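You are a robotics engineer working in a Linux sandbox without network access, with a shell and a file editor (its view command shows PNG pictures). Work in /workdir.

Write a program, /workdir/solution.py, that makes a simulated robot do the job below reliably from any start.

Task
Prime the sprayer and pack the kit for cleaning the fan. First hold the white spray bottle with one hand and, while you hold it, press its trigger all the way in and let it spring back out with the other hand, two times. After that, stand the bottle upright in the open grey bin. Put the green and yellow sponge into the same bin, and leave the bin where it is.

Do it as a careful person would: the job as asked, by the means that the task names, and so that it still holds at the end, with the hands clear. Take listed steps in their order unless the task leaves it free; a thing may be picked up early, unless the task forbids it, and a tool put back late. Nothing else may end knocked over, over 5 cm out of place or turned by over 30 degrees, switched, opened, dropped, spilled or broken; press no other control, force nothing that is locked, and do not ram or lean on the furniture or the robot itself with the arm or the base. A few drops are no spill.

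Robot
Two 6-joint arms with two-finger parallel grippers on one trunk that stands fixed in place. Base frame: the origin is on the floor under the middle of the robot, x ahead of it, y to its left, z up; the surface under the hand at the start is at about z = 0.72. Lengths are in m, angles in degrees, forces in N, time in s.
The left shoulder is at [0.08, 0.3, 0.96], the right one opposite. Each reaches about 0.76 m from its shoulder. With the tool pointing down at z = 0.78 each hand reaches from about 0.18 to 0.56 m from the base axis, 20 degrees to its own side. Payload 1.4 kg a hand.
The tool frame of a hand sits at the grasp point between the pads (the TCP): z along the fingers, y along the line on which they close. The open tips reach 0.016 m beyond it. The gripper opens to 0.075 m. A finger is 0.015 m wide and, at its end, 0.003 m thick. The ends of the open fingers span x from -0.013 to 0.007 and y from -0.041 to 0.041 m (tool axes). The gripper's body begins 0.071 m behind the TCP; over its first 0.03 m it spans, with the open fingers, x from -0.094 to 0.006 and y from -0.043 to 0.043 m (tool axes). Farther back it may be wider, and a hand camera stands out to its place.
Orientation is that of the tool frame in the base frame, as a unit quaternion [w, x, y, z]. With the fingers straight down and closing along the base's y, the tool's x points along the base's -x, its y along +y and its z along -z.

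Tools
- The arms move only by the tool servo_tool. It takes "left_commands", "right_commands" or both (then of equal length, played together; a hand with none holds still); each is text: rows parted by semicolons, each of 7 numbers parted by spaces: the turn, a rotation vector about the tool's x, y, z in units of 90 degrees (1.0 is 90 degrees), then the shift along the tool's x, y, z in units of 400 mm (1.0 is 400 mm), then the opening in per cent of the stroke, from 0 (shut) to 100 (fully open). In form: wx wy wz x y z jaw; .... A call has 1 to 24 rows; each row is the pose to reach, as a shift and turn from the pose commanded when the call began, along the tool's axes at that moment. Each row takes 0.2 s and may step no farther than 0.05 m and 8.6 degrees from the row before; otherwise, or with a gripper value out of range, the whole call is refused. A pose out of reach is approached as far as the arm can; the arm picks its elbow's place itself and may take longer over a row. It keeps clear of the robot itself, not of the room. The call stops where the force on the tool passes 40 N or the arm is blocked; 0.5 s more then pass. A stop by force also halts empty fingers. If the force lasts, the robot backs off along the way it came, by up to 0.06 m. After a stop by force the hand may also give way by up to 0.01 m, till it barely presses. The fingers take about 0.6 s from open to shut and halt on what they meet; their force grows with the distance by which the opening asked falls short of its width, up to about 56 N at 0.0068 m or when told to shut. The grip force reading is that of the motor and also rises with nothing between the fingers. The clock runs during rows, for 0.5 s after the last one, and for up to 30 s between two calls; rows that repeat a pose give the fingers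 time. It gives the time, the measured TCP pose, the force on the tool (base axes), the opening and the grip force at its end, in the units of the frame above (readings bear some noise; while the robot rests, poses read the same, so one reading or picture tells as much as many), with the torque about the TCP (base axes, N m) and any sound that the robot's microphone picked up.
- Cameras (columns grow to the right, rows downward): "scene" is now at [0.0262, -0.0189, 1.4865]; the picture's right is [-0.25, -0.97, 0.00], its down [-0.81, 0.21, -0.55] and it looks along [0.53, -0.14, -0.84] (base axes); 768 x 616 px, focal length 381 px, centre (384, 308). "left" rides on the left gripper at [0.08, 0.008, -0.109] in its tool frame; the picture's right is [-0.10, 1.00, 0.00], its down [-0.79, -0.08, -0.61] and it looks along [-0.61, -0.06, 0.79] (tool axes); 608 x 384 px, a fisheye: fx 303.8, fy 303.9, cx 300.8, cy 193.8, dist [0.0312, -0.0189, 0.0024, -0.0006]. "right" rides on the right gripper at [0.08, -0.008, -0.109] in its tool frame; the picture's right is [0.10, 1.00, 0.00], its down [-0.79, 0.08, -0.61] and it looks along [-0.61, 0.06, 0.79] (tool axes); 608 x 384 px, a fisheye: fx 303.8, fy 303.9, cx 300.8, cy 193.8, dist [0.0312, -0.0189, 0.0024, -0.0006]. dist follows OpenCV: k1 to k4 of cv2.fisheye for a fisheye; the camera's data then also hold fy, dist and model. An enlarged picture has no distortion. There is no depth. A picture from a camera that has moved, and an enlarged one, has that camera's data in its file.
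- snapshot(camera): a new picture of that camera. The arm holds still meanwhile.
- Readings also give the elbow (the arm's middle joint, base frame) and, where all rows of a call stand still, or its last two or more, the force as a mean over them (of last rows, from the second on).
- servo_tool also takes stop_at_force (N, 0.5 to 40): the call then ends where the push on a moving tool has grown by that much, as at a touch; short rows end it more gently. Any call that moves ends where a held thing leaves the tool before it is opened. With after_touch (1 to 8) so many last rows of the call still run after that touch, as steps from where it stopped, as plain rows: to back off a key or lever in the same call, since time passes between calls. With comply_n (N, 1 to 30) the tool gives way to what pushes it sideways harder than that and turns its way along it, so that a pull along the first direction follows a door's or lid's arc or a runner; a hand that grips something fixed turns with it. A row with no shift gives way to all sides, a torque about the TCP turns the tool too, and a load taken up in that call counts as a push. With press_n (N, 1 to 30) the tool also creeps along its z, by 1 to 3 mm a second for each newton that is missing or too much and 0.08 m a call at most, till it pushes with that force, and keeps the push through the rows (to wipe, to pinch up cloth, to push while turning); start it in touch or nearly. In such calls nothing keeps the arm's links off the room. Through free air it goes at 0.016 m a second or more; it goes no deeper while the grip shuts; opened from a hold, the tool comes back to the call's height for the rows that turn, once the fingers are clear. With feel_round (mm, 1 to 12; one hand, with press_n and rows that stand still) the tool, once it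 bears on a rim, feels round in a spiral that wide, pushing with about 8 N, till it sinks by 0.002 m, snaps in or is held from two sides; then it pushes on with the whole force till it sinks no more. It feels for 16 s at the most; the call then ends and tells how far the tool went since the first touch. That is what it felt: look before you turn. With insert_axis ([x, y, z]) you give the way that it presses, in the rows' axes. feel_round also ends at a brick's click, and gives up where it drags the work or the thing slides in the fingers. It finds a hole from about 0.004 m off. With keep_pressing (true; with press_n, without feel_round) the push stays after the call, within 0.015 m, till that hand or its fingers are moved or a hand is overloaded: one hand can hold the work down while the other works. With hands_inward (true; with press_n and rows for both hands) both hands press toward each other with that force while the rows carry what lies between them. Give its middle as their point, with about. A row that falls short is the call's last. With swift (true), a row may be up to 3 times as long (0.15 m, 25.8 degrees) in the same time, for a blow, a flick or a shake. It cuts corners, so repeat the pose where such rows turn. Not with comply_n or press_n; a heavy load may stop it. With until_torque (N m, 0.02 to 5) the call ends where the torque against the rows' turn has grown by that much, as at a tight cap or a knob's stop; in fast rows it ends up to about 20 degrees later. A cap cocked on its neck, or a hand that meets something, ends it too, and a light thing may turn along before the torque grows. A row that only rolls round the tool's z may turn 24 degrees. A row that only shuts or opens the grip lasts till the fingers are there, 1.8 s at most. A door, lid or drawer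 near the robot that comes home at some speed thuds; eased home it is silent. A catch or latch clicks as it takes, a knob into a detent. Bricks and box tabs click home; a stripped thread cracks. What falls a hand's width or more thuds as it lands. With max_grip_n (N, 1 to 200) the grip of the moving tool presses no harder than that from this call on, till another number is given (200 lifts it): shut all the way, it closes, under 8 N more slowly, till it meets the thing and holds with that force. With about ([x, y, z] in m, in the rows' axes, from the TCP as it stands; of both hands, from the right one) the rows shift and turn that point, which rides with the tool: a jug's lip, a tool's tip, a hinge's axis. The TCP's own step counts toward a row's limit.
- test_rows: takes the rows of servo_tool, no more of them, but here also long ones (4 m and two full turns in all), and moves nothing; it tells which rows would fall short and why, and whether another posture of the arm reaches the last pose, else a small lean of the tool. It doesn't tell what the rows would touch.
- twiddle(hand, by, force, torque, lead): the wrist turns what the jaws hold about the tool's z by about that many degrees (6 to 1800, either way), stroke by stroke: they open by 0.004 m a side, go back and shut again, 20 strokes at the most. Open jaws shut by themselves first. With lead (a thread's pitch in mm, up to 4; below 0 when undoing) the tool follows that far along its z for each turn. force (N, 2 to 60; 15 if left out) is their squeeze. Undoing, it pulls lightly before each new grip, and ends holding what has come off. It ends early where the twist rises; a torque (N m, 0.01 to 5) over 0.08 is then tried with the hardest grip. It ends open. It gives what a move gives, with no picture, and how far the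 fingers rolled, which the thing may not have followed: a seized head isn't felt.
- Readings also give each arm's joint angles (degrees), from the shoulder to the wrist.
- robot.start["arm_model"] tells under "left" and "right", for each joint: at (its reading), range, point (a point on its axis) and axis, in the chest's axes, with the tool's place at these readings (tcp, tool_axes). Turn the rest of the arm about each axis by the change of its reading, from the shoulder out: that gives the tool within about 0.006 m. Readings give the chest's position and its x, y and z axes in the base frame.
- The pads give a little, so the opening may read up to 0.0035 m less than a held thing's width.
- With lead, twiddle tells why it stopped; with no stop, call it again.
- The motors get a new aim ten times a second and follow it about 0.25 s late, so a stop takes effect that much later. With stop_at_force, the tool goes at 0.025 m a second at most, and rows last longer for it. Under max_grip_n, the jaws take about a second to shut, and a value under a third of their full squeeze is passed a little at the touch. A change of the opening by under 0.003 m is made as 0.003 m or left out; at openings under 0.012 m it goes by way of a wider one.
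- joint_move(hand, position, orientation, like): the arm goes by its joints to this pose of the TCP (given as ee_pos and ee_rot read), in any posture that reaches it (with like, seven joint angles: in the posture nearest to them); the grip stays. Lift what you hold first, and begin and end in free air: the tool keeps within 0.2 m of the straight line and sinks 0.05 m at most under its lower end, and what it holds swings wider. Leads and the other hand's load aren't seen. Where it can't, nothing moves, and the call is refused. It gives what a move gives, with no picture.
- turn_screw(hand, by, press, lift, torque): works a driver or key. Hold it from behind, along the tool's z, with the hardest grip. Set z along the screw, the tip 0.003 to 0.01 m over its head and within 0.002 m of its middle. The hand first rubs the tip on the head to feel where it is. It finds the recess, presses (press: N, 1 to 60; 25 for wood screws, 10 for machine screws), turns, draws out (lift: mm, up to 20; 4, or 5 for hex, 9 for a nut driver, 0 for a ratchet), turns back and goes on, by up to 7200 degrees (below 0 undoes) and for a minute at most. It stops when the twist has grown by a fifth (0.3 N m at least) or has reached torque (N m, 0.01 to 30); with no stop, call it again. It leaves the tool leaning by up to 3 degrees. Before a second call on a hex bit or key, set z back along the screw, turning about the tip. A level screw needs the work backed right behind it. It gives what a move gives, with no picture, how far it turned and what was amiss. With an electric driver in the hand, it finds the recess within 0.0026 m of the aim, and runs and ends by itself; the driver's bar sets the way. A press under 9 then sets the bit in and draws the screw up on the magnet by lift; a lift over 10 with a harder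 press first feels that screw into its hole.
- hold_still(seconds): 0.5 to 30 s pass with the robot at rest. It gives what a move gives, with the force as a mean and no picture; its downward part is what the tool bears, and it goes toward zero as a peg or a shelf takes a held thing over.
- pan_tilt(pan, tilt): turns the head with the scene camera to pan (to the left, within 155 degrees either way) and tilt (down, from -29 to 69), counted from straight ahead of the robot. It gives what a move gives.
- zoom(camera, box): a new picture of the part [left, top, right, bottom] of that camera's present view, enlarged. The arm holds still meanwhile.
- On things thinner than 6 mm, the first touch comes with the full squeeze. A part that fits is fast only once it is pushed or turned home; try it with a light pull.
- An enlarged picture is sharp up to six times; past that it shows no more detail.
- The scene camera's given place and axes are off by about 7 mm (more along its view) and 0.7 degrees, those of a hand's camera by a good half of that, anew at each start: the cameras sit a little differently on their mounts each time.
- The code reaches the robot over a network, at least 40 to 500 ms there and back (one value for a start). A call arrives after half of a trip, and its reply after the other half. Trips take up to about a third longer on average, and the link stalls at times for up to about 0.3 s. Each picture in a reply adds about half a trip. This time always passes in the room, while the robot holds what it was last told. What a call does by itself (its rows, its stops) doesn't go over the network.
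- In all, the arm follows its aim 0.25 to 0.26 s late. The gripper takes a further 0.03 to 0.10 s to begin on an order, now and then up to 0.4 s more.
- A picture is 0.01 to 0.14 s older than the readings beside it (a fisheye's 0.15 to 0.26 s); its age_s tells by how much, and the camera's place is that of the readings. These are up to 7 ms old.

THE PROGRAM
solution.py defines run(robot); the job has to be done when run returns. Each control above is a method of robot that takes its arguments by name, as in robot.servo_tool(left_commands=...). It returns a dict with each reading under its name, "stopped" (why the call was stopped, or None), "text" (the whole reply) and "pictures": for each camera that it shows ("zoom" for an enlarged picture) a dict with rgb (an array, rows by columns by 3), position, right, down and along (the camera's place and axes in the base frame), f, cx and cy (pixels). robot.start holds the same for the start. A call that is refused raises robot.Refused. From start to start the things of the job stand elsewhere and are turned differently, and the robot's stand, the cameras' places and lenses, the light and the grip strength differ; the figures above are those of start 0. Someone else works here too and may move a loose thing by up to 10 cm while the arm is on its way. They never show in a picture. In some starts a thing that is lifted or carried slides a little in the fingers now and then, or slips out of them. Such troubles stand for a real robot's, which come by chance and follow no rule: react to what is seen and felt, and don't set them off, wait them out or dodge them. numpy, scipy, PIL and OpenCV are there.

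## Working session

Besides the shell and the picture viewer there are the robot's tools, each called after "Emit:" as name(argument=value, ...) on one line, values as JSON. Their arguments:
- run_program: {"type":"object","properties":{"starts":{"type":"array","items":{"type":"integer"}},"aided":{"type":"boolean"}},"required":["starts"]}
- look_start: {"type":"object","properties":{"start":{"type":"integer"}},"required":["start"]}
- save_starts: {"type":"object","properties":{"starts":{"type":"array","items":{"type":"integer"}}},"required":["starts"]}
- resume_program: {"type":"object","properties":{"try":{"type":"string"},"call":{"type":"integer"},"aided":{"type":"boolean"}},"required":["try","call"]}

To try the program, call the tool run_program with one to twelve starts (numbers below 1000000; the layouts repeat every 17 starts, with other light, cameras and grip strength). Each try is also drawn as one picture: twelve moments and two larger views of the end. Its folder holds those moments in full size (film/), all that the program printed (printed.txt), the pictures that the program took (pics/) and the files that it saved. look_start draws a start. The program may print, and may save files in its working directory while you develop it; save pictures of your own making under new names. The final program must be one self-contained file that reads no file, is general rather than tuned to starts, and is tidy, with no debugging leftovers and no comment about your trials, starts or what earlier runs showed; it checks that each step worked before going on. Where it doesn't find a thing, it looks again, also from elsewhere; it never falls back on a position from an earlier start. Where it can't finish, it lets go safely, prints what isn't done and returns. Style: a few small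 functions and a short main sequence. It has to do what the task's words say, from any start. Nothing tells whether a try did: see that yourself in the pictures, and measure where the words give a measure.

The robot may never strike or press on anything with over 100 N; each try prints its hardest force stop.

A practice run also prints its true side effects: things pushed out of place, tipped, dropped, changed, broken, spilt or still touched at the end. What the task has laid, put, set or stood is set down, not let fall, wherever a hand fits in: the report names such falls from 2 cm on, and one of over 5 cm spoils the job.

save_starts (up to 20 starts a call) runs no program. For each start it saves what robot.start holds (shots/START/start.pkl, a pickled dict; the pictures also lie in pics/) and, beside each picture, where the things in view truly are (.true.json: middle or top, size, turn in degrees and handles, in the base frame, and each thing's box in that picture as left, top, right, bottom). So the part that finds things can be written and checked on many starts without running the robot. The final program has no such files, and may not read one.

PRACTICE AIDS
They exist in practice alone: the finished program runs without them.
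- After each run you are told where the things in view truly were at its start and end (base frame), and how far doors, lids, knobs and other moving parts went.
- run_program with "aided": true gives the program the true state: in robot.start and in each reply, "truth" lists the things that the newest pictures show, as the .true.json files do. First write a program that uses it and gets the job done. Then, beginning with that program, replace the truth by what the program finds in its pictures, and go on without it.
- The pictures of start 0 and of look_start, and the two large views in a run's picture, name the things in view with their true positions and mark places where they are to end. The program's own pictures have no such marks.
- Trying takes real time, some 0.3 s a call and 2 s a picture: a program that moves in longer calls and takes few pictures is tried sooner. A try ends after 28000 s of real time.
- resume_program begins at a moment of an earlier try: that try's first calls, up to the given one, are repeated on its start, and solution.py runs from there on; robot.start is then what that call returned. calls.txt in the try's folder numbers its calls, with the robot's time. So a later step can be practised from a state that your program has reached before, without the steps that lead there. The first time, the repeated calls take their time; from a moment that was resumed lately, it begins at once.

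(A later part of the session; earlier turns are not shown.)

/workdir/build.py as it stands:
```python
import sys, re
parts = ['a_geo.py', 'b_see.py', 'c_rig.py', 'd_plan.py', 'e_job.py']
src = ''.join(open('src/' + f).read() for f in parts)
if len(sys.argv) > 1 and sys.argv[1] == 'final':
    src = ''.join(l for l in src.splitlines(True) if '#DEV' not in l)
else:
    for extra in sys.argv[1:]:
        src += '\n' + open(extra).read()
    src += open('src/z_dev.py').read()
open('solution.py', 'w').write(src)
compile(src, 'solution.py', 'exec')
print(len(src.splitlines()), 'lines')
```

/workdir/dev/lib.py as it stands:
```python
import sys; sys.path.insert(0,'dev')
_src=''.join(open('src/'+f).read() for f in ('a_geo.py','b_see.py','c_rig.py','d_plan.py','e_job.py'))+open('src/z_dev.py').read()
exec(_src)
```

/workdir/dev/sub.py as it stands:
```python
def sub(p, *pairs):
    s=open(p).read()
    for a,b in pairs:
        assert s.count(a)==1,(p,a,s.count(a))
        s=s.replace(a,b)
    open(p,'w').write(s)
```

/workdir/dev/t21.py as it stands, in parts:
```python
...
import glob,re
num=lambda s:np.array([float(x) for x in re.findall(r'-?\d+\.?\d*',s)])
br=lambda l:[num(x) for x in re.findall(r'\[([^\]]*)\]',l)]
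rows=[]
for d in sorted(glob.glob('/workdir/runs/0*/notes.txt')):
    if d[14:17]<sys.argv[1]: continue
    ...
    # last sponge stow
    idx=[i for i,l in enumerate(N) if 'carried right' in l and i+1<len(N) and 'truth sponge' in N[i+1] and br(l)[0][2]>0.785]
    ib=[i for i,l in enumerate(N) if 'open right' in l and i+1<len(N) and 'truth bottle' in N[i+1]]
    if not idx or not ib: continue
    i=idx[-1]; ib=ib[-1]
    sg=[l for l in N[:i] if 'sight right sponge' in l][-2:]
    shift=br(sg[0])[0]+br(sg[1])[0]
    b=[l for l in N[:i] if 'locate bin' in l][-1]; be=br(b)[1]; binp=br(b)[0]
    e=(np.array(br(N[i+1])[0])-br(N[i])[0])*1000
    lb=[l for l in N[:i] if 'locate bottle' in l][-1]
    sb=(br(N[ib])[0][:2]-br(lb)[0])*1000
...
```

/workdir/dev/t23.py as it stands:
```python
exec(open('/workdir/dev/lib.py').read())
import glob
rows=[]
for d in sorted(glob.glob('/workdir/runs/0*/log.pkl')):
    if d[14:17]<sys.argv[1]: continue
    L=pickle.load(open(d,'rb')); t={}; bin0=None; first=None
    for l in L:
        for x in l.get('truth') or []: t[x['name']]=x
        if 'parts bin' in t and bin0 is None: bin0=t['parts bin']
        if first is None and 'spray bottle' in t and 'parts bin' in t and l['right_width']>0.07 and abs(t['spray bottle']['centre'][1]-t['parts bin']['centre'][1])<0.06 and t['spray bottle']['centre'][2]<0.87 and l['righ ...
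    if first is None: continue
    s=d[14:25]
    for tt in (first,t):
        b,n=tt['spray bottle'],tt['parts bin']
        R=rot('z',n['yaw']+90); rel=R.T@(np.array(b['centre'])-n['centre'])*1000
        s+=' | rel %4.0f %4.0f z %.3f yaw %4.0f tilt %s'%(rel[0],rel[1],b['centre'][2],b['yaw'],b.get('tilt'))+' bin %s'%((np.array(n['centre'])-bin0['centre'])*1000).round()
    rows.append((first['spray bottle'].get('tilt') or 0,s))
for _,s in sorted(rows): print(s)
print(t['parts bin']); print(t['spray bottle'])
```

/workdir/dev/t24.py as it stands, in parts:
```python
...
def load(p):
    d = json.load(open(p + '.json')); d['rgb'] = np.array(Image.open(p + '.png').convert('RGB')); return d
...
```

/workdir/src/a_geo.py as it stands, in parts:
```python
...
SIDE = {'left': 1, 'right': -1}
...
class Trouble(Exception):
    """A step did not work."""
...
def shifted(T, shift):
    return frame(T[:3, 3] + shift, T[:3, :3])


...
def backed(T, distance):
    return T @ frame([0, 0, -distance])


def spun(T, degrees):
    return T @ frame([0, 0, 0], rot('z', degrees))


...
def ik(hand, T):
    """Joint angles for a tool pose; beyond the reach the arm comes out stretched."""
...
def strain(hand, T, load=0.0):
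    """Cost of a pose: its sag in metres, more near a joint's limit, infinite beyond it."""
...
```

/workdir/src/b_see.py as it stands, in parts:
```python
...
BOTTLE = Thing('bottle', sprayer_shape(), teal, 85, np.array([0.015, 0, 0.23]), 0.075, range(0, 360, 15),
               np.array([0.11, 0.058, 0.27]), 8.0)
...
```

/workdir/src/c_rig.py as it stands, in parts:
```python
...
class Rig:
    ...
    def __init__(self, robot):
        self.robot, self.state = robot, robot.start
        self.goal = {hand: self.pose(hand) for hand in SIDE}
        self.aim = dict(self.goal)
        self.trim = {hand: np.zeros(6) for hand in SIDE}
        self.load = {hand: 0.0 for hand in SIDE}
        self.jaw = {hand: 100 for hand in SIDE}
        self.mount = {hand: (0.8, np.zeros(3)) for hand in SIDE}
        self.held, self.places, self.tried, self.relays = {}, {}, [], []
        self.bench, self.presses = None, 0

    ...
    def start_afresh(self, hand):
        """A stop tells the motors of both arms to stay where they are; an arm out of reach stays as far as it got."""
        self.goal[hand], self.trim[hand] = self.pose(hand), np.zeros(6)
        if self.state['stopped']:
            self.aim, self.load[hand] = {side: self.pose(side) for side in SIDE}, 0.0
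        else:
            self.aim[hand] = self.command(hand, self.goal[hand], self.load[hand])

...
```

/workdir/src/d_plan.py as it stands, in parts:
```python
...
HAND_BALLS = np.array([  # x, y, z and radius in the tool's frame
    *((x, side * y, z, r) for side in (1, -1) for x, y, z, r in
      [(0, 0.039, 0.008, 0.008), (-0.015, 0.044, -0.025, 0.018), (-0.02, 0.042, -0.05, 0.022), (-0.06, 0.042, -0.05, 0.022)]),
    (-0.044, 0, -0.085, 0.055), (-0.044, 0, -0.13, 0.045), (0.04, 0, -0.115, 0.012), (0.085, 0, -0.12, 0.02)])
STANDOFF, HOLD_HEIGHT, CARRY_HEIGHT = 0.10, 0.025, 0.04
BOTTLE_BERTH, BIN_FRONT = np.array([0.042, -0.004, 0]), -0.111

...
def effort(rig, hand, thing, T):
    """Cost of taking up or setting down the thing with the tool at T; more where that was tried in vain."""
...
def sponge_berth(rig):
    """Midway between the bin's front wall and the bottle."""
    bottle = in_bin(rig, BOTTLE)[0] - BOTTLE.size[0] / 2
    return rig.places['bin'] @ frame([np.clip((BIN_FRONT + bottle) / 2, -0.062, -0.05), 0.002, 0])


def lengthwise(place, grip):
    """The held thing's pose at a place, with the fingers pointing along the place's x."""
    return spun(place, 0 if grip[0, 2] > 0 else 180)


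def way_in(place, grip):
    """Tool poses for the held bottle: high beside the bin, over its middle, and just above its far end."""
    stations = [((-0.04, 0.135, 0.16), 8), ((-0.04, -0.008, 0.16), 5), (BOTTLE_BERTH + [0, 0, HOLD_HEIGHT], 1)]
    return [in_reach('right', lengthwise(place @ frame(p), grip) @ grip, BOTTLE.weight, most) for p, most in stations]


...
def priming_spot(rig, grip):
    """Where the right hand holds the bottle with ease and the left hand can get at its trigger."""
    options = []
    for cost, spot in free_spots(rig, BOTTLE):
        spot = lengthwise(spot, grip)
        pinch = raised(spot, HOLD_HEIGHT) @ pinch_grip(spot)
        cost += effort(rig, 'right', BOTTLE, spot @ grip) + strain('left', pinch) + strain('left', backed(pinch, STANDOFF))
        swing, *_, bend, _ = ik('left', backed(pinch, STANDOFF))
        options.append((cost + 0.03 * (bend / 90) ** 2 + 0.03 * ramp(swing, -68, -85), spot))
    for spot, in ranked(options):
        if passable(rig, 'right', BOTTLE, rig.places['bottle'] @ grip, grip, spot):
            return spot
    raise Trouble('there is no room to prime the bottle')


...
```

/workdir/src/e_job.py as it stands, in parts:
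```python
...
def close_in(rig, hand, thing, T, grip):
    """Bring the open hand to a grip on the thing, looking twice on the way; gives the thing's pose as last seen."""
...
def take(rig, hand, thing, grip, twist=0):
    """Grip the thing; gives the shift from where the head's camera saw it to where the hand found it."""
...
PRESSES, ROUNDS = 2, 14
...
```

View /workdir/tmp/m.png

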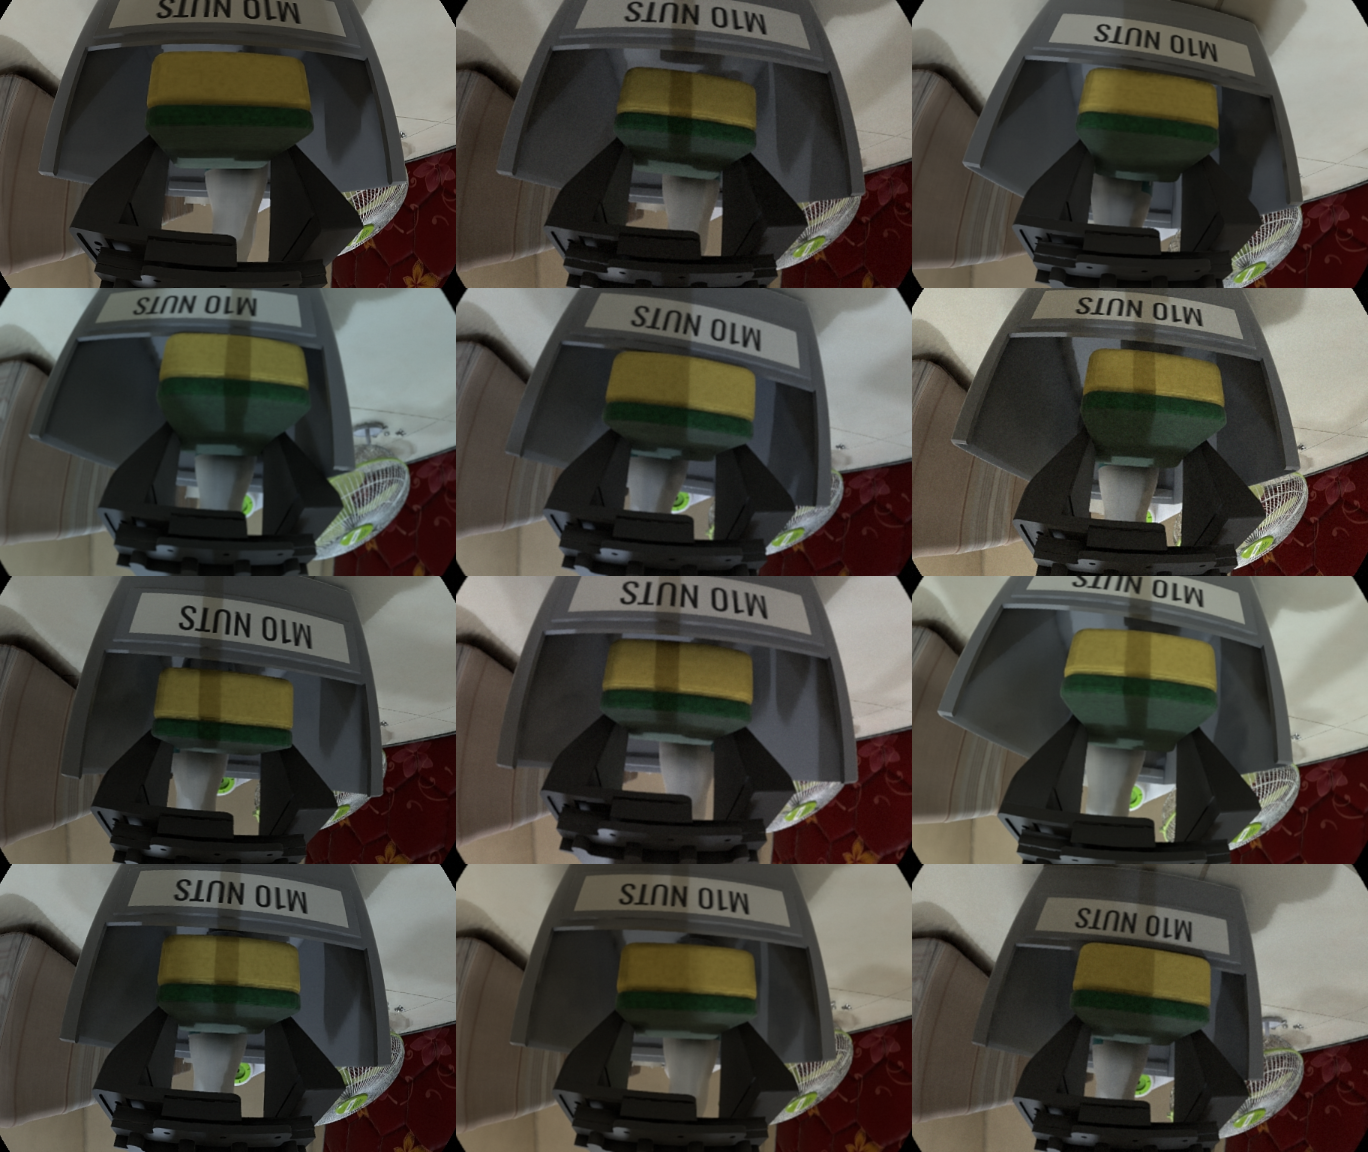

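```bash
cd /workdir && cat > dev/t27.py <<'EOF'
exec(open('/workdir/dev/lib.py').read())
import glob,re
num=lambda s:np.array([float(x) for x in re.findall(r'-?\d+\.?\d*',s)])
br=lambda l:[num(x) for x in re.findall(r'\[([^\]]*)\]',l)]
rows=[]; brow=[]
for d in sorted(glob.glob('/workdir/runs/0*/notes.txt')):
    if d[14:17]<sys.argv[1]: continue
    N=open(d).read().splitlines()
    idx=[i for i,l in enumerate(N) if 'carried right' in l and i+1<len(N) and 'truth sponge' in N[i+1] and br(l)[0][2]>0.785]
    ib=[i for i,l in enumerate(N) if 'open right' in l and i+1<len(N) and 'truth bottle' in N[i+1]]
    if not idx or not ib: continue
    i=idx[-1]; ib=ib[-1]
    sg=[l for l in N[:i] if 'sight right sponge' in l][-2:]
    shift=br(sg[0])[0]+br(sg[1])[0]
    sg=[l for l in N[:i] if 'sight right bottle' in l][-2:]
    if len(sg) < 2: continue
    bshift=br(sg[0])[0]+br(sg[1])[0]
    b=[l for l in N[:i] if 'locate bin' in l][-1]; be=br(b)[1]; binp=br(b)[0]
    e=(np.array(br(N[i+1])[0])-br(N[i])[0])*1000
    lb=[l for l in N[:i] if 'locate bottle' in l][-1]
    sb0=(br(N[ib-2])[0][:2]-br(lb)[0])*1000
    ls=[l for l in N[:i] if 'locate sponge' in l][-1]
    hd=float(re.findall(r'\] (-?\d+) ',ls)[0]); hd=(hd+60)%180-60
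    ideal=-(e[:2]+be[:2])
    rows.append(np.r_[ideal,shift,bshift,sb0,hd,br(ls)[0]-binp])
R=np.array(rows); print(len(R))
I,S,B,D=R[:,:2],R[:,2:5],R[:,5:8],R[:,8:10]
def rep(n,p):
    r=p-I; print('%-22s'%n,r.mean(0).round(1),r.std(0).round(1),np.abs(r-r.mean(0)).max(0).round())
rep('pick',S[:,:2]); rep('bpick',B[:,:2]); rep('drop',D); rep('pick+bpick',(S[:,:2]+B[:,:2])/2); rep('pick+drop',(S[:,:2]+D)/2)
rep('all3',(S[:,:2]+D+B[:,:2])/3); rep('0.7 pick',0.7*S[:,:2]); rep('0.5 pick',0.5*S[:,:2]); rep('0.4(pick+drop)',0.4*(S[:,:2]+D))
for name,X in (('S',S),('S,hd',np.c_[S,R[:,10]]),('S,B',np.c_[S,B]),('S,D',np.c_[S,D]),('S,pos',np.c_[S,R[:,11:13]*100])):
    X=np.c_[X,np.ones(len(R))]; w=np.linalg.lstsq(X,I,rcond=None)[0]; rep('fit '+name,X@w); print(w.T.round(2))
print(np.c_[R[:,10],(S[:,:2]-I),S[:,2]][np.argsort(R[:,10])].round().astype(int).tolist())
EOF
python dev/t27.py 025; python dev/t23.py 025 | awk '{print $0}' | grep -oE 'tilt [0-9]+ bin [^|]*$' | awk '{print $2}' | sort -n | uniq -c
```

```text
47
pick                   [-0.1  2.5] [4.8 7.4] [12. 19.]
bpick                  [7.1 8.5] [7.9 9.3] [19. 19.]
drop                   [5.8 7.7] [6.1 7.9] [13. 15.]
pick+bpick             [3.5 5.5] [6.  7.4] [14. 16.]
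pick+drop              [2.9 5.1] [4.6 4.8] [ 9. 10.]
all3                   [4.3 6.3] [5.5 5. ] [13. 10.]
0.7 pick               [-1.1  2.6] [4.4 5.1] [11. 13.]
0.5 pick               [-1.8  2.7] [5.  4.7] [15.  9.]
0.4(pick+drop)         [1.6 4.7] [4.3 3.8] [10.  9.]
fit S                  [-0. -0.] [3.3 3.4] [12. 10.]
[[ 0.89  0.1   0.26  1.66]
 [-0.06  0.85 -0.69 -5.32]]
fit S,hd               [ 0. -0.] [3.3 3.2] [12. 10.]
[[ 0.89  0.11  0.26 -0.01  2.03]
 [-0.05  0.87 -0.71 -0.03 -4.54]]
fit S,B                [ 0. -0.] [3.2 3.2] [12.  9.]
[[ 1.03  0.13  0.16 -0.16 -0.07  0.07  2.98]
 [-0.04  0.96 -0.59 -0.01 -0.09 -0.17 -4.85]]
fit S,D                [-0. -0.] [3.3 2.8] [11.  6.]
[[ 0.81  0.09  0.25  0.09  0.01  0.92]
 [ 0.16  0.68 -0.45 -0.16  0.19 -4.53]]
fit S,pos              [-0.  0.] [3.3 3.2] [12.  9.]
[[ 0.9   0.11  0.26  0.06 -0.11  4.62]
 [-0.06  0.87 -0.7   0.27 -0.14 -0.55]]
[[-45, -2, -1, -4], [-44, 1, 1, -5], [-44, -4, -2, -4], [-19, 3, -9, -4], [-17, -3, 8, -2], [-16, -2, -5, -7], [-15, 1, 9, -2], [-14, -4, 1, -6], [-13, -2, 1, -3], [-13, 4, 2, -7], [-13, 5, -2, -7], [-13, 0, 0, -3], [-1, 2, 8, -1], [0, -2, -5, -10], [0, -5, 11, 8], [1, -2, -2, -9], [14, 2, -1, -10], [15, -4, 8, 1], [16, 2, 1, -4], [17, -6, 10, 3], [26, 4, 4, -3], [29, -3, -6, -10], [31, 2, -6, -18], [31, 9, -9, -17], [44, 5, -4, -12], [45, -3, 8, 13], [45, 7, -10, -17], [46, -12, 7, -3], [47, 4, -4, -17], [49, 3, -1, -11], [58, 7, -5, -12], [59, 5, -5, -15], [59, 9, -1, -11], [59, 1, -2, -10], [65, -9, 15, 7], [66, -6, 22, 8], [66, -2, 16, 8], [66, -6, 15, 9], [66, -6, 14, 8], [90, -6, 10, 0], [91, 10, -6, -7], [91, 0, 6, 1], [92, -1, 8, 1], [118, -2, 5, -4], [118, -2, 5, -5], [119, 0, 7, -3], [119, 3, 3, -5]]
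     20 0
      7 1
      8 2
      1 3
     12 4
      1 5
```

```bash
cd /workdir && cat > dev/t28.py <<'EOF'
exec(open('/workdir/dev/lib.py').read())
import glob,re
num=lambda s:np.array([float(x) for x in re.findall(r'-?\d+\.?\d*',s)])
br=lambda l:[num(x) for x in re.findall(r'\[([^\]]*)\]',l)]
rows=[]
for d in sorted(glob.glob('/workdir/runs/0*/notes.txt')):
    if d[14:17]<sys.argv[1]: continue
    N=open(d).read().splitlines()
    bins=[l for l in N if 'locate bin' in l]
    if not bins: continue
    binp=br(bins[0])[0]-br(bins[0])[1][:2]/1000
    for i,l in enumerate(N[:-5]):
        if 'carried right' in l and 'truth bottle' in N[i+1] and abs(br(N[i+1])[0][1]-binp[1])<0.05 and 'down right' in N[i+2]:
            sg=[x for x in N[:i] if 'sight right bottle' in x][-2:]
            if len(sg)<2: break
            shift=br(sg[0])[0]+br(sg[1])[0]
            be=br([x for x in N[:i] if 'locate bin' in x][-1])[1]
            def foot(x):
                y=float(re.findall(r'yaw (-?\d+)',x)[0]); return (br(x)[0][:2]-0.0055*np.array([np.cos(np.radians(y)),np.sin(np.radians(y))])-binp)*1000, y, int(re.findall(r'tilt (\d+)',x)[0]), br(x)[1][0]
            a,b,c=foot(N[i+1]),foot(N[i+3]),foot(N[i+5])
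            rows.append(np.r_[shift,be[:2],a[0],c[0],abs(c[1])>90])
            print(d[14:25],'shift',shift,'binerr',be[:2],'yaw %4d'%c[1],'above',a[0].round(),a[2],'%.3f'%a[3],br(l)[1],'down',b[0].round(),b[2],'%.3f'%b[3],br(N[i+2])[1],'open',c[0].round(),c[2], 'x %.2f'%binp[0])
            break
R=np.array(rows)
for k in (1,0.85,0.7,0.55):
    r=R[:,5:7]-(1-k)*R[:,:2]; print(k,r.mean(0).round(1),r.std(0).round(1),np.abs(r-r.mean(0)).max(0).round())
EOF
python dev/t28.py 028
```

```text
028_start17 shift [ 8. 11.  6.] binerr [ 2. 12.] yaw   -2 above [44. 16.] 2 0.757 [-2. -1. 15.] down [46. 16.] 2 0.727 [-1. -1. 10.] open [38. 18.] 4 x 0.55
028_start18 shift [ 7.  5. -8.] binerr [-3. 14.] yaw  177 above [37. 19.] 3 0.757 [-2.  0. 13.] down [37. 18.] 3 0.723 [-2. -0.  6.] open [40. 24.] 0 x 0.55
028_start20 shift [-4.  1.  0.] binerr [ 7. 12.] yaw -179 above [39. -1.] 3 0.745 [-2.  0. 12.] down [43. -1.] 3 0.723 [ 0. -0. 16.] open [45. -7.] 1 x 0.55
028_start21 shift [ 5. 21.  4.] binerr [-0.  1.] yaw  175 above [44. 19.] 3 0.754 [ 1.  1. 12.] down [45. 19.] 3 0.724 [1. 1. 9.] open [43. 21.] 4 x 0.45
028_start22 shift [14.  0. -6.] binerr [-4. -3.] yaw -176 above [ 34. -12.] 3 0.758 [-3.  2. 15.] down [ 35. -12.] 3 0.724 [-3.  2.  7.] open [ 34. -21.] 3 x 0.60
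028_start23 shift [2. 9. 8.] binerr [-3. -6.] yaw  179 above [38. -1.] 1 0.762 [-0.  0. 11.] down [34. -4.] 2 0.724 [-3.  1.  0.] open [31. -3.] 1 x 0.45
028_start24 shift [ 23. -18. -14.] binerr [-9.  5.] yaw -177 above [ 43. -18.] 1 0.757 [-5.  1. 12.] down [ 43. -19.] 1 0.724 [-5.  0.  6.] open [ 44. -22.] 1 x 0.55
028_start25 shift [ 15.  14. -18.] binerr [-2. -8.] yaw    0 above [43.  6.] 8 0.752 [-8. -0.  5.] down [44.  6.] 7 0.722 [-6. -1.  1.] open [50. 10.] 4 x 0.45
028_start26 shift [ 5. 17.  7.] binerr [-5.  6.] yaw -178 above [42.  8.] 2 0.758 [ 2.  2. 13.] down [41.  6.] 2 0.724 [1. 2. 4.] open [41.  0.] 1 x 0.45
028_start27 shift [ -0.  -6. -11.] binerr [16.  5.] yaw  179 above [48. -2.] 2 0.749 [-5.  1. 11.] down [51. -3.] 2 0.725 [-4.  1. 15.] open [47. -7.] 4 x 0.55
028_start28 shift [18. 26. -7.] binerr [-10.  -7.] yaw   -2 above [43. 14.] 2 0.763 [-3.  1. 11.] down [42. 14.] 2 0.727 [-3.  1.  2.] open [36. 15.] 3 x 0.50
031_start19 shift [ 34.   6. -17.] binerr [-13.  -1.] yaw   -1 above [47.  6.] 5 0.745 [-6. -1. -1.] down [49.  6.] 5 0.723 [-3. -1.  3.] open [50.  6.] 4 x 0.40
031_start24 shift [ 20. -18. -13.] binerr [-9.  5.] yaw -177 above [ 38. -13.] 1 0.760 [-4.  1. 14.] down [ 38. -14.] 1 0.724 [-4.  0.  6.] open [ 40. -17.] 1 x 0.55
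031_start25 shift [ 16.  16. -18.] binerr [-2. -9.] yaw    0 above [36. 11.] 6 0.760 [-3. -0.  8.] down [32. 10.] 5 0.723 [-6. -1. -2.] open [36. 15.] 2 x 0.45
032_start21 shift [ 9. 14. 14.] binerr [-0.  0.] yaw   -4 above [39. 14.] 1 0.744 [ 1.  1. 13.] down [39. 14.] 1 0.724 [ 1.  1. 18.] open [37. 15.] 0 x 0.45
032_start29 shift [-6.  1. -7.] binerr [25. -1.] yaw -179 above [48. -1.] 1 0.755 [-0.  4. 14.] down [50. -4.] 2 0.726 [ 0.  1. 12.] open [45. -9.] 2 x 0.50
032_start30 shift [-11.  18.   2.] binerr [ 2. -4.] yaw  180 above [27. 10.] 2 0.753 [-0.  2. 11.] down [28. 10.] 2 0.723 [0. 2. 8.] open [31.  7.] 1 x 0.45
032_start31 shift [ 14.   1. -10.] binerr [0. 6.] yaw    0 above [41.  8.] 2 0.754 [-3.  0.  9.] down [41.  7.] 2 0.726 [-5. -0.  9.] open [36.  9.] 1 x 0.45
032_start32 shift [ 1.  8. -2.] binerr [ 6. -3.] yaw -178 above [38.  2.] 1 0.757 [ 0.  2. 11.] down [39.  1.] 1 0.724 [-0.  2.  6.] open [40. -2.] 1 x 0.45
032_start33 shift [ 18.  -3. -12.] binerr [-1.  4.] yaw   -1 above [45. -2.] 2 0.754 [-2. -1.  9.] down [44. -2.] 2 0.726 [-2. -2.  8.] open [40. -3.] 4 x 0.45
032_start34 shift [ 6. 28.  6.] binerr [ 3. -5.] yaw   -1 above [36. 19.] 2 0.757 [-1. -1. 15.] down [36. 19.] 2 0.724 [-1. -2.  8.] open [36. 19.] 2 x 0.55
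032_start35 shift [  4. -11.  -9.] binerr [5. 6.] yaw  177 above [42. -6.] 2 0.758 [-2. -1. 13.] down [40. -5.] 2 0.724 [-4. -2.  5.] open [41. -1.] 1 x 0.55
032_start36 shift [ 23.   5. -17.] binerr [-7. -1.] yaw   -1 above [46.  7.] 5 0.755 [-2. -1.  7.] down [46.  6.] 5 0.723 [-3. -1.  2.] open [47.  6.] 4 x 0.40
032_start37 shift [ 2. 29.  5.] binerr [-5. -7.] yaw    1 above [22. 10.] 3 0.753 [-0.  0. 15.] down [24. 10.] 3 0.723 [-0. -1. 11.] open [32.  4.] 0 x 0.55
032_start38 shift [12. 20. 16.] binerr [-2.  4.] yaw   -4 above [40. 24.] 2 0.749 [ 2.  2. 12.] down [40. 23.] 2 0.723 [ 1.  1. 12.] open [36. 25.] 0 x 0.45
032_start39 shift [-2.  5. -4.] binerr [ 9. -7.] yaw -179 above [26. -5.] 2 0.759 [-2.  2. 14.] down [26. -7.] 3 0.724 [-3.  2.  5.] open [ 25. -14.] 1 x 0.60
035_start52 shift [ 7. 14. -6.] binerr [-2. -7.] yaw  176 above [38.  8.] 3 0.760 [-3. -3. 13.] down [35.  7.] 3 0.724 [-4. -2.  3.] open [37. 12.] 0 x 0.55
035_start53 shift [ 17.   3. -17.] binerr [1. 2.] yaw    0 above [44. 12.] 6 0.752 [-3. -0.  7.] down [45. 11.] 5 0.722 [-1. -2.  5.] open [47. 13.] 4 x 0.40
035_start54 shift [ 1. 20.  6.] binerr [ 3. -8.] yaw    3 above [28.  2.] 3 0.759 [-1.  1. 15.] down [28.  3.] 2 0.724 [-1.  0.  5.] open [30. -4.] 1 x 0.55
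035_start55 shift [-1.  3. -3.] binerr [-6. 11.] yaw  178 above [29. 14.] 3 0.749 [ 1. -1. 13.] down [35. 15.] 3 0.723 [ 4.  1. 13.] open [33. 16.] 2 x 0.45
035_start56 shift [-7.  5. -2.] binerr [-4.  4.] yaw -178 above [8. 4.] 3 0.761 [-2.  2. 16.] down [6. 3.] 3 0.723 [-3.  2.  4.] open [ 8. -4.] 0 x 0.60
035_start57 shift [12.  3. -1.] binerr [-4.  2.] yaw  180 above [40.  4.] 1 0.755 [-1. -0. 11.] down [40.  4.] 1 0.724 [-1. -1.  6.] open [41.  5.] 1 x 0.45
035_start58 shift [ 21. -22. -13.] binerr [-8. 12.] yaw -177 above [ 41. -12.] 2 0.758 [-4.  0. 13.] down [ 39. -13.] 1 0.724 [-6. -1.  6.] open [ 41. -15.] 1 x 0.55
035_start59 shift [ 25.   2. -19.] binerr [-8.  4.] yaw    1 above [43. 11.] 5 0.759 [-3. -1.  8.] down [41. 10.] 5 0.723 [-5. -0. -0.] open [40. 17.] 4 x 0.45
035_start60 shift [ 4. 21.  9.] binerr [-6. -5.] yaw -178 above [35.  8.] 2 0.756 [ 1.  4. 14.] down [36.  6.] 2 0.724 [1. 3. 8.] open [36.  1.] 1 x 0.45
035_start61 shift [ 2. -3. -5.] binerr [ 2. -4.] yaw  179 above [36. -5.] 1 0.757 [-4.  1. 14.] down [37. -5.] 1 0.724 [-2.  1. 10.] open [39. -6.] 1 x 0.55
035_start62 shift [33.  8. -7.] binerr [-13.   8.] yaw    0 above [40. 18.] 2 0.759 [-2.  1. 13.] down [40. 18.] 1 0.725 [-2.  2.  6.] open [37. 21.] 2 x 0.50
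035_start63 shift [10. -4. -6.] binerr [-9. 14.] yaw  180 above [34.  6.] 2 0.760 [-0.  2. 13.] down [31.  5.] 2 0.724 [-3.  1.  3.] open [31.  0.] 1 x 0.50
1 [38.2  5.3] [7.7 9.8] [30. 23.]
0.85 [36.8  4.4] [7.1 8.6] [27. 19.]
0.7 [35.4  3.4] [6.8 7.5] [25. 16.]
0.55 [34.   2.4] [6.8 6.9] [22. 14.]
```

```bash
cd /workdir && for f in runs/0[23]*/notes.txt; do if grep -q 'left the tool' $f; then echo "== $f"; grep -B2 -E 'STOP.*left the tool' $f | grep -vE 'TROUBLE|^--' | cut -c1-110 | grep -E 'truth|STOP' ; fi; done | head -90; sed -n 1,66p src/e_job.py; sed -n 125,253p src/e_job.py
```

```text
== runs/020_start2/notes.txt
 77.0       truth bottle [0.45, 0.087, 0.855] [0.72, 0.991] tilt 2 yaw -92 trig -0.0
 80.9 STOP right stopped in row 9 (right hand): the held thing left the tool; the commanded pose is now the me
== runs/021_start0/notes.txt
 32.8       truth bottle [0.621, 0.104, 0.855] [0.72, 0.99] tilt 0 yaw -165 trig -0.0
 36.0 STOP left stopped in row 11 (left hand): the held thing left the tool; the commanded pose is now the mea
 67.0       truth bottle [0.631, 0.104, 0.855] [0.72, 0.99] tilt 0 yaw -165 trig -0.0
 69.7 STOP left stopped in row 10 (left hand): the held thing left the tool; the commanded pose is now the mea
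== runs/021_start3/notes.txt
 66.5       truth bottle [0.47, 0.07, 0.855] [0.72, 0.991] tilt 1 yaw 89 trig -0.0
 70.8 STOP right stopped in row 9 (right hand): the held thing left the tool; the commanded pose is now the me
== runs/021_start4/notes.txt
 72.3       truth bottle [0.372, -0.064, 0.856] [0.72, 0.991] tilt 2 yaw -17 trig None
 76.4 STOP right stopped in row 9 (right hand): the held thing left the tool; the commanded pose is now the me
100.3       truth bottle [0.377, -0.058, 0.855] [0.72, 0.991] tilt 2 yaw -13 trig None
105.0 STOP right stopped in row 11 (right hand): the held thing left the tool; the commanded pose is now the m
== runs/022_start1/notes.txt
 67.1       truth bottle [0.45, 0.033, 0.855] [0.72, 0.99] tilt 0 yaw -89 trig -0.0
 70.9 STOP right stopped in row 11 (right hand): the held thing left the tool; the commanded pose is now the m
 95.4       truth bottle [0.445, 0.042, 0.855] [0.72, 0.99] tilt 0 yaw -93 trig -0.0
 99.5 STOP right stopped in row 10 (right hand): the held thing left the tool; the commanded pose is now the m
== runs/025_start15/notes.txt
 30.5       truth bottle [0.47, 0.151, 0.855] [0.72, 0.991] tilt 1 yaw -172 trig -0.0
 33.6 STOP left stopped in row 11 (left hand): the held thing left the tool; the commanded pose is now the mea
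== runs/028_start21/notes.txt
 36.4       truth bottle [0.469, 0.218, 0.855] [0.72, 0.991] tilt 1 yaw -70 trig -0.0
 39.8 STOP left stopped in row 10 (left hand): the held thing left the tool; the commanded pose is now the mea
== runs/028_start22/notes.txt
 53.8       truth bottle [0.482, 0.162, 0.855] [0.72, 0.991] tilt 2 yaw -165 trig -0.0
 56.7 STOP right stopped in row 11 (right hand): the held thing left the tool; the commanded pose is now the m
== runs/028_start26/notes.txt
 32.6       truth bottle [0.379, 0.316, 0.855] [0.72, 0.99] tilt 1 yaw 133 trig -0.0
 36.5 STOP left stopped in row 14 (left hand): the held thing left the tool; the commanded pose is now the mea
== runs/031_start19/notes.txt
119.6       truth bottle [0.495, 0.085, 0.855] [0.72, 0.99] tilt 1 yaw 89 trig -0.0
123.0 STOP right stopped in row 9 (right hand): the held thing left the tool; the commanded pose is now the me
== runs/032_start21/notes.txt
 37.7       truth bottle [0.471, 0.213, 0.855] [0.72, 0.99] tilt 0 yaw -70 trig -0.0
 41.1 STOP left stopped in row 12 (left hand): the held thing left the tool; the commanded pose is now the mea
== runs/032_start31/notes.txt
 32.5       truth bottle [0.462, 0.111, 0.855] [0.72, 0.99] tilt 0 yaw -145 trig -0.0
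 35.5 STOP left stopped in row 9 (left hand): the held thing left the tool; the commanded pose is now the meas
== runs/032_start35/notes.txt
159.7       truth bottle [0.459, 0.026, 0.855] [0.72, 0.991] tilt 1 yaw -168 trig -0.0
162.6 STOP right stopped in row 9 (right hand): the held thing left the tool; the commanded pose is now the me
188.4       truth bottle [0.456, 0.023, 0.855] [0.72, 0.991] tilt 2 yaw -169 trig -0.0
191.6 STOP right stopped in row 9 (right hand): the held thing left the tool; the commanded pose is now the me


# ------------------------------------------------------------------ handling

def close_in(rig, hand, thing, T, grip):
    """Bring the open hand to a grip on the thing, looking twice on the way; gives the thing's pose as last seen."""
    view = viewpoint(rig, hand, thing, T, grip)
    rig.come(hand, backed(T @ view, STANDOFF))
    T = sight(rig, hand, thing, T)
    rig.glide(hand, backed(T @ view, 0.06))
    T = sight(rig, hand, thing, T)
    rig.glide(hand, backed(T @ grip, 0.04))
    rig.settle(hand)
    rig.glide(hand, T @ grip)
    if thing is BOTTLE:
        rig.settle(hand)
    show(rig, hand, 'close')  #DEV
    return T


def holds(rig, hand, thing):
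    low, high = (0.018, 0.030) if thing is BOTTLE else (0.025, 0.066)
    return low < rig.width(hand) < high


def check_hold(rig, hand, thing):
    if not holds(rig, hand, thing):
        raise Trouble(f'the {hand} hand has no good hold of the {thing.name}')


def take(rig, hand, thing, grip, twist=0):
    """Grip the thing; gives the shift from where the head's camera saw it to where the hand found it."""
    T, askew = rig.places[thing.name], spun(np.eye(4), twist) @ grip
    seen_twice = any(np.linalg.norm((pose - T)[:2, 3]) < 0.01 for _, pose in rig.tried)
    rig.tried.append((hand, T @ askew))
    shift = (close_in(rig, hand, thing, T, askew) - T)[:3, 3]
    if np.linalg.norm(shift[:2]) > 0.028 and not seen_twice:
        raise Trouble(f'the {thing.name} may have been moved')
    rig.grip(hand, 0, 200 if thing is BOTTLE else 5)
    show(rig, hand, 'shut'); tell(rig, hand, thing)  #DEV
    check_hold(rig, hand, thing)
    rig.held[hand] = thing, rig.goal[hand]
    return shift


def carry(rig, hand, *corners):
    """Take up the held thing's weight, if the hand does not bear it yet, and carry it through the corners."""
    thing, rig.trim[hand] = rig.held[hand][0], np.zeros(6)
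    loads = list(np.arange(rig.load[hand] + 1.5, thing.weight, 1.5))
    path = [raised(rig.goal[hand], load / 1000) for load in loads]
    path += smooth([path[-1] if path else rig.goal[hand], *corners], 0.018)
    rig.move(hand, path, loads + [thing.weight] * (len(path) - len(loads)))
    show(rig, hand, 'carried'); tell(rig, hand, thing)  #DEV
    check_hold(rig, hand, thing)


def carry_to(rig, hand, spot, grip, shift):
    """Carry the held thing low over the table till it hangs just above a spot."""
    thing, start = rig.held[hand]
    end = shifted(spot, shift) @ grip
    carry(rig, hand, *way_over(rig, hand, thing, start, end, spot))
    rig.tried.append((hand, spot @ grip))
    rig.held[hand], rig.places[thing.name] = (thing, end), spot


def lower(rig, hand, T):

# ------------------------------------------------------------------ the job

PRESSES, ROUNDS = 2, 14


def relay(rig, thing, hand, grip, twist, spot):
    """Move the thing to where the right hand can take it."""
    note('relay', thing.name, hand, 'pitch %.0f' % np.degrees(np.arcsin(-grip[2, 2])), 'twist', twist, spot[:2, 3], '%.0f' % yaw(spot))  #DEV
    carry_to(rig, hand, spot, grip, take(rig, hand, thing, grip, twist))
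    set_down(rig, hand, rig.held[hand][1])
    rig.relays.append(thing.name)
    rig.leave(hand, STANDOFF if thing is BOTTLE else 0.05)


def press_trigger(rig, T):
    """Pinch the trigger against the collar till it stops, then let it spring out."""
    width = 1
    for _ in range(4):
        try:
            rig.grip('left', 0, 28)
        except Trouble:
            continue
        finally:  #DEV
            show(rig, 'left', 'pinch'); show(rig, 'right', 'holder'); tell(rig, 'left', BOTTLE)  #DEV
        if abs(rig.width('left') - width) < 0.001:
            break
        width = rig.width('left')
    pressed = 0.034 < width < 0.06 and not trigger_seen_off(rig, T, FULL_PULL)
    rig.grip('left', 100)
    show(rig, 'left', 'unpinch'); tell(rig, 'left', BOTTLE)  #DEV
    check_hold(rig, 'right', BOTTLE)
    if not pressed:
        raise Trouble('the trigger did not go all the way in')
    rig.presses += 1
    if trigger_seen_off(rig, T, 0):
        raise Trouble('the trigger did not spring back')


def prime(rig, grip, shift):
    carry_to(rig, 'right', priming_spot(rig, grip), grip, shift)
    T = rig.pose('right') @ np.linalg.inv(grip)
    note('prime at', T[:3, 3], '%.0f' % yaw(T), ik('left', T @ pinch_grip(T)).round())  #DEV
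    T = close_in(rig, 'left', BOTTLE, T, pinch_grip(T))
    while rig.presses < PRESSES:
        press_trigger(rig, T)
    rig.leave('left', STANDOFF)
    check_bin(rig)


def stow_bottle(rig, grip, shift):
    beside, over, above = way_in(shifted(rig.places['bin'], shift), grip)
    rest = rig.held['right'][1]
    if in_bin(rig, BOTTLE) is None:
        low = [raised(T, (rest - T)[2, 3] + 0.065) for T in (rest, between(rest, beside, 0.7))]
        carry(rig, 'right', *(in_reach('right', T, BOTTLE.weight, 4) for T in low), beside, over, above)
    else:
        carry(rig, 'right', raised(rest, HOLD_HEIGHT), above)
    set_down(rig, 'right', raised(above, -HOLD_HEIGHT))
    rig.leave('right', STANDOFF)


def stow_sponge(rig, grip, shift):
    end = lengthwise(shifted(sponge_berth(rig), shift), grip) @ grip
    over = shifted(end, [-0.045, 0, 0.16])
    here = rig.goal['right']
    high = in_reach('right', raised(here, (over - here)[2, 3]), 0, 6)
    carry(rig, 'right', high, in_reach('right', over, 0, 4), raised(end, 0.07))
    rig.settle('right')
    set_down(rig, 'right', raised(end, 0.006))
    rig.leave('right', STANDOFF)


def advance(rig, thing):
    """Bring the thing into the right hand's easy reach, or from there into the bin."""
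    cost, grip = final_grip(rig, thing, rig.places[thing.name])
    note('final grip', thing.name, '%.3f' % cost, 'pitch %.0f' % np.degrees(np.arcsin(-grip[2, 2])))  #DEV
    bearable = (0.07 if thing is BOTTLE else 0.018) + 0.015 * rig.relays.count(thing.name)
    awkward = cost > bearable and in_bin(rig, thing) is None
    plan = awkward and plan_relay(rig, thing, 0.75 * cost)
    if plan:
        return relay(rig, thing, *plan)
    if cost == np.inf:
        raise Trouble(f'no hand can take the {thing.name} where it is')
    shift = take(rig, 'right', thing, grip)
    if rig.presses < PRESSES:
        prime(rig, grip, shift)
    (stow_bottle if thing is BOTTLE else stow_sponge)(rig, grip, shift)


def next_thing(rig):
    """What is still to be packed, by a fresh look; the bottle has to leave room for the sponge."""
    survey(rig, BOTTLE)
    place = in_bin(rig, BOTTLE)
    if place is None or rig.presses < PRESSES:
        return BOTTLE
    if 'sponge' not in rig.places:
        survey(rig, BOTTLE, SPONGE)
    if in_bin(rig, SPONGE) is None:
        return SPONGE if place[0] > 0.025 else BOTTLE


def report(rig, why):
    undone = ['the sprayer is not primed'] * (rig.presses < PRESSES)
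    undone += [f'the {thing.name} is not seen in the bin' for thing in (BOTTLE, SPONGE)
               if not {'bin', thing.name} <= set(rig.places) or in_bin(rig, thing) is None]
    print(f'Not done: {", ".join(undone)} (last trouble: {why}).')


def run(robot):
    rig, why = Rig(robot), None
    with suppress(Trouble):
        for hand in SIDE:
            rig.leave(hand)
            rig.hand_picture(hand)
    for _ in range(ROUNDS):
        try:
            let_go(rig)
            thing = next_thing(rig)
            if thing is None:
                return print('Done: the sprayer is primed and stands in the bin with the sponge.')
            advance(rig, thing)
            rig.tried.clear()
        except Trouble as trouble:
            why = trouble
            note('TROUBLE', why)  #DEV
    with suppress(Trouble):
        let_go(rig)
    report(rig, why)
```

```bash
cd /workdir && cat > dev/t29.py <<'EOF'
import pickle, glob, numpy as np
for d in sorted(glob.glob('runs/0[23]*/log.pkl')):
    L = pickle.load(open(d, 'rb'))
    for a, b in zip(L, L[1:]):
        if b['stopped'] and 'left the tool' in b['stopped']:
            h = b['hand']
            print(d[5:17], h, b['stopped'][11:17], 'w', a[h + '_width'], '->', b[h + '_width'], 'F', a[h + '_grasp_force'], '->', b[h + '_grasp_force'],
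                  'moved', (1000 * (np.array(b[h + '_ee_pos']) - a[h + '_ee_pos'])).round(), [k for k in b if 'sound' in k or 'heard' in k], b.get('sound', ''))
EOF
python dev/t29.py
```

```text
020_start2/l right row 9  w 0.024 -> 0.0 F 50.6 -> 38.2 moved [12.  5. 83.] [] 
021_start0/l left row 11 w 0.0238 -> 0.0 F 55.5 -> 42.8 moved [ 11.  -3. 108.] [] 
021_start0/l left row 10 w 0.0238 -> 0.0 F 55.9 -> 43.4 moved [  7.   3. 100.] [] 
021_start3/l right row 9  w 0.024 -> 0.0 F 60.2 -> 45.9 moved [15.  9. 89.] [] 
021_start4/l right row 9  w 0.0239 -> 0.0 F 59.2 -> 42.4 moved [14.  9. 61.] [] 
021_start4/l right row 11 w 0.0239 -> 0.0 F 59.1 -> 42.4 moved [21.  9. 79.] [] 
022_start1/l right row 11 w 0.0239 -> 0.0 F 51.9 -> 40.1 moved [20. 10. 75.] [] 
022_start1/l right row 10 w 0.0239 -> 0.0 F 52.1 -> 40.0 moved [19.  4. 96.] [] 
025_start15/ left row 11 w 0.0239 -> 0.0 F 57.8 -> 41.8 moved [ -4. -18.  87.] [] 
028_start21/ left row 10 w 0.024 -> 0.0 F 59.2 -> 44.8 moved [13. -7. 74.] [] 
028_start22/ right row 11 w 0.024 -> 0.0 F 58.0 -> 29.9 moved [ -5.   2. 120.] [] 
028_start26/ left row 14 w 0.024 -> 0.0 F 50.4 -> 36.7 moved [ 17. -64.  82.] [] 
031_start19/ right row 9  w 0.024 -> 0.0 F 50.7 -> 39.4 moved [11. 10. 88.] [] 
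032_start21/ left row 12 w 0.024 -> 0.0 F 58.8 -> 45.7 moved [  6. -11.  99.] [] 
032_start31/ left row 9  w 0.0239 -> 0.0 F 56.3 -> 42.9 moved [12. -3. 75.] [] 
032_start35/ right row 9  w 0.0239 -> 0.0 F 52.1 -> 36.5 moved [16. 15. 76.] [] 
032_start35/ right row 9  w 0.0239 -> 0.0 F 52.7 -> 40.0 moved [13. 14. 96.] [] 
```

```bash
cd /workdir && python - <<'EOF'
exec(open('dev/sub.py').read())
sub('src/c_rig.py', ("""        self.mount = {hand: (0.8, np.zeros(3)) for hand in SIDE}
""", """        self.mount = {hand: (0.8, np.zeros(3)) for hand in SIDE}
        self.offset = {hand: np.zeros(3) for hand in SIDE}
"""),
('''        """A stop tells the motors of both arms to stay where they are; an arm out of reach stays as far as it got."""''',
 '''        """After a stop both arms stay where they are; an arm out of reach stays as far as it got."""'''))
sub('src/e_job.py', ('''    """Grip the thing; gives the shift from where the head's camera saw it to where the hand found it."""
    T, askew = rig.places[thing.name], spun(np.eye(4), twist) @ grip
    seen_twice = any(np.linalg.norm((pose - T)[:2, 3]) < 0.01 for _, pose in rig.tried)
    rig.tried.append((hand, T @ askew))
    shift = (close_in(rig, hand, thing, T, askew) - T)[:3, 3]
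    if np.linalg.norm(shift[:2]) > 0.028 and not seen_twice:
        raise Trouble(f'the {thing.name} may have been moved')
''', '''    """Grip the thing, noting the offset from where the head's camera saw it to where the hand found it."""
    T, askew, usual = rig.places[thing.name], spun(np.eye(4), twist) @ grip, rig.offset[hand]
    rig.tried.append((hand, T @ askew))
    rig.offset[hand] = offset = (close_in(rig, hand, thing, T, askew) - T)[:3, 3]
    if min(np.linalg.norm(offset[:2]), np.linalg.norm((offset - usual)[:2])) > 0.028:
        rig.tried.pop()
        raise Trouble(f'the {thing.name} may have been moved')
'''),
('''    rig.held[hand] = thing, rig.goal[hand]
    return shift
''', '''    rig.held[hand] = thing, rig.goal[hand]


def for_hand(rig, hand, T):
    """A place that the head's camera saw, as the hand reckons it; sideways, only a part of the offset carries over."""
    return shifted(T, rig.offset[hand] * [0.7, 0.7, 1])
'''),
('def carry_to(rig, hand, spot, grip, shift):', 'def carry_to(rig, hand, spot, grip):'),
('end = shifted(spot, shift) @ grip', 'end = for_hand(rig, hand, spot) @ grip'),
('''    carry_to(rig, hand, spot, grip, take(rig, hand, thing, grip, twist))
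''', '''    take(rig, hand, thing, grip, twist)
    carry_to(rig, hand, spot, grip)
'''),
('''def prime(rig, grip, shift):
    carry_to(rig, 'right', priming_spot(rig, grip), grip, shift)''', '''def prime(rig, grip):
    carry_to(rig, 'right', priming_spot(rig, grip), grip)'''),
('''def stow_bottle(rig, grip, shift):
    beside, over, above = way_in(shifted(rig.places['bin'], shift), grip)''', '''def stow_bottle(rig, grip):
    beside, over, above = way_in(for_hand(rig, 'right', rig.places['bin']), grip)'''),
('''def stow_sponge(rig, grip, shift):
    end = lengthwise(shifted(sponge_berth(rig), shift), grip) @ grip''', '''def stow_sponge(rig, grip):
    end = lengthwise(for_hand(rig, 'right', sponge_berth(rig)), grip) @ grip'''),
('''    shift = take(rig, 'right', thing, grip)
    if rig.presses < PRESSES:
        prime(rig, grip, shift)
    (stow_bottle if thing is BOTTLE else stow_sponge)(rig, grip, shift)''', '''    take(rig, 'right', thing, grip)
    if rig.presses < PRESSES:
        prime(rig, grip)
    (stow_bottle if thing is BOTTLE else stow_sponge)(rig, grip)'''))
sub('src/d_plan.py', ('-0.062, -0.05), 0.002, 0])', '-0.062, -0.05), -0.001, 0])'),
('np.array([0.042, -0.004, 0])', 'np.array([0.044, -0.006, 0])'),
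('''    *((x, side * y, z, r) for side in (1, -1) for x, y, z, r in
      [(0, 0.039, 0.008, 0.008), (-0.015, 0.044, -0.025, 0.018), (-0.02, 0.042, -0.05, 0.022), (-0.06, 0.042, -0.05, 0.022)]),
    (-0.044, 0, -0.085, 0.055), (-0.044, 0, -0.13, 0.045), (0.04, 0, -0.115, 0.012), (0.085, 0, -0.12, 0.02)])''',
'''    *((x, side * y, z, r) for side in (1, -1) for x, y, z, r in
      [(0, 39, 8, 8), (-15, 44, -25, 18), (-20, 42, -50, 22), (-60, 42, -50, 22)]),
    (-44, 0, -85, 55), (-44, 0, -130, 45), (40, 0, -115, 12), (85, 0, -120, 20)]) / 1000'''),
('''        cost += effort(rig, 'right', BOTTLE, spot @ grip) + strain('left', pinch) + strain('left', backed(pinch, STANDOFF))
        swing, *_, bend, _ = ik('left', backed(pinch, STANDOFF))
''', '''        ready = backed(pinch, STANDOFF)
        cost += effort(rig, 'right', BOTTLE, spot @ grip) + strain('left', pinch) + strain('left', ready)
        swing, *_, bend, _ = ik('left', ready)
'''))
EOF
python build.py && grep -n 'shift' src/e_job.py
```

```text
1126 lines
47:    return shifted(T, rig.offset[hand] * [0.7, 0.7, 1])
82:    The joints' friction shifts the hand sideways as it starts to rise, so it opens only after that.
88:    rig.glide(hand, shifted(rig.goal[hand], [-0.012, 0, 0.04]), pace=0.005)
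194:    over = shifted(end, [-0.045, 0, 0.16])
```

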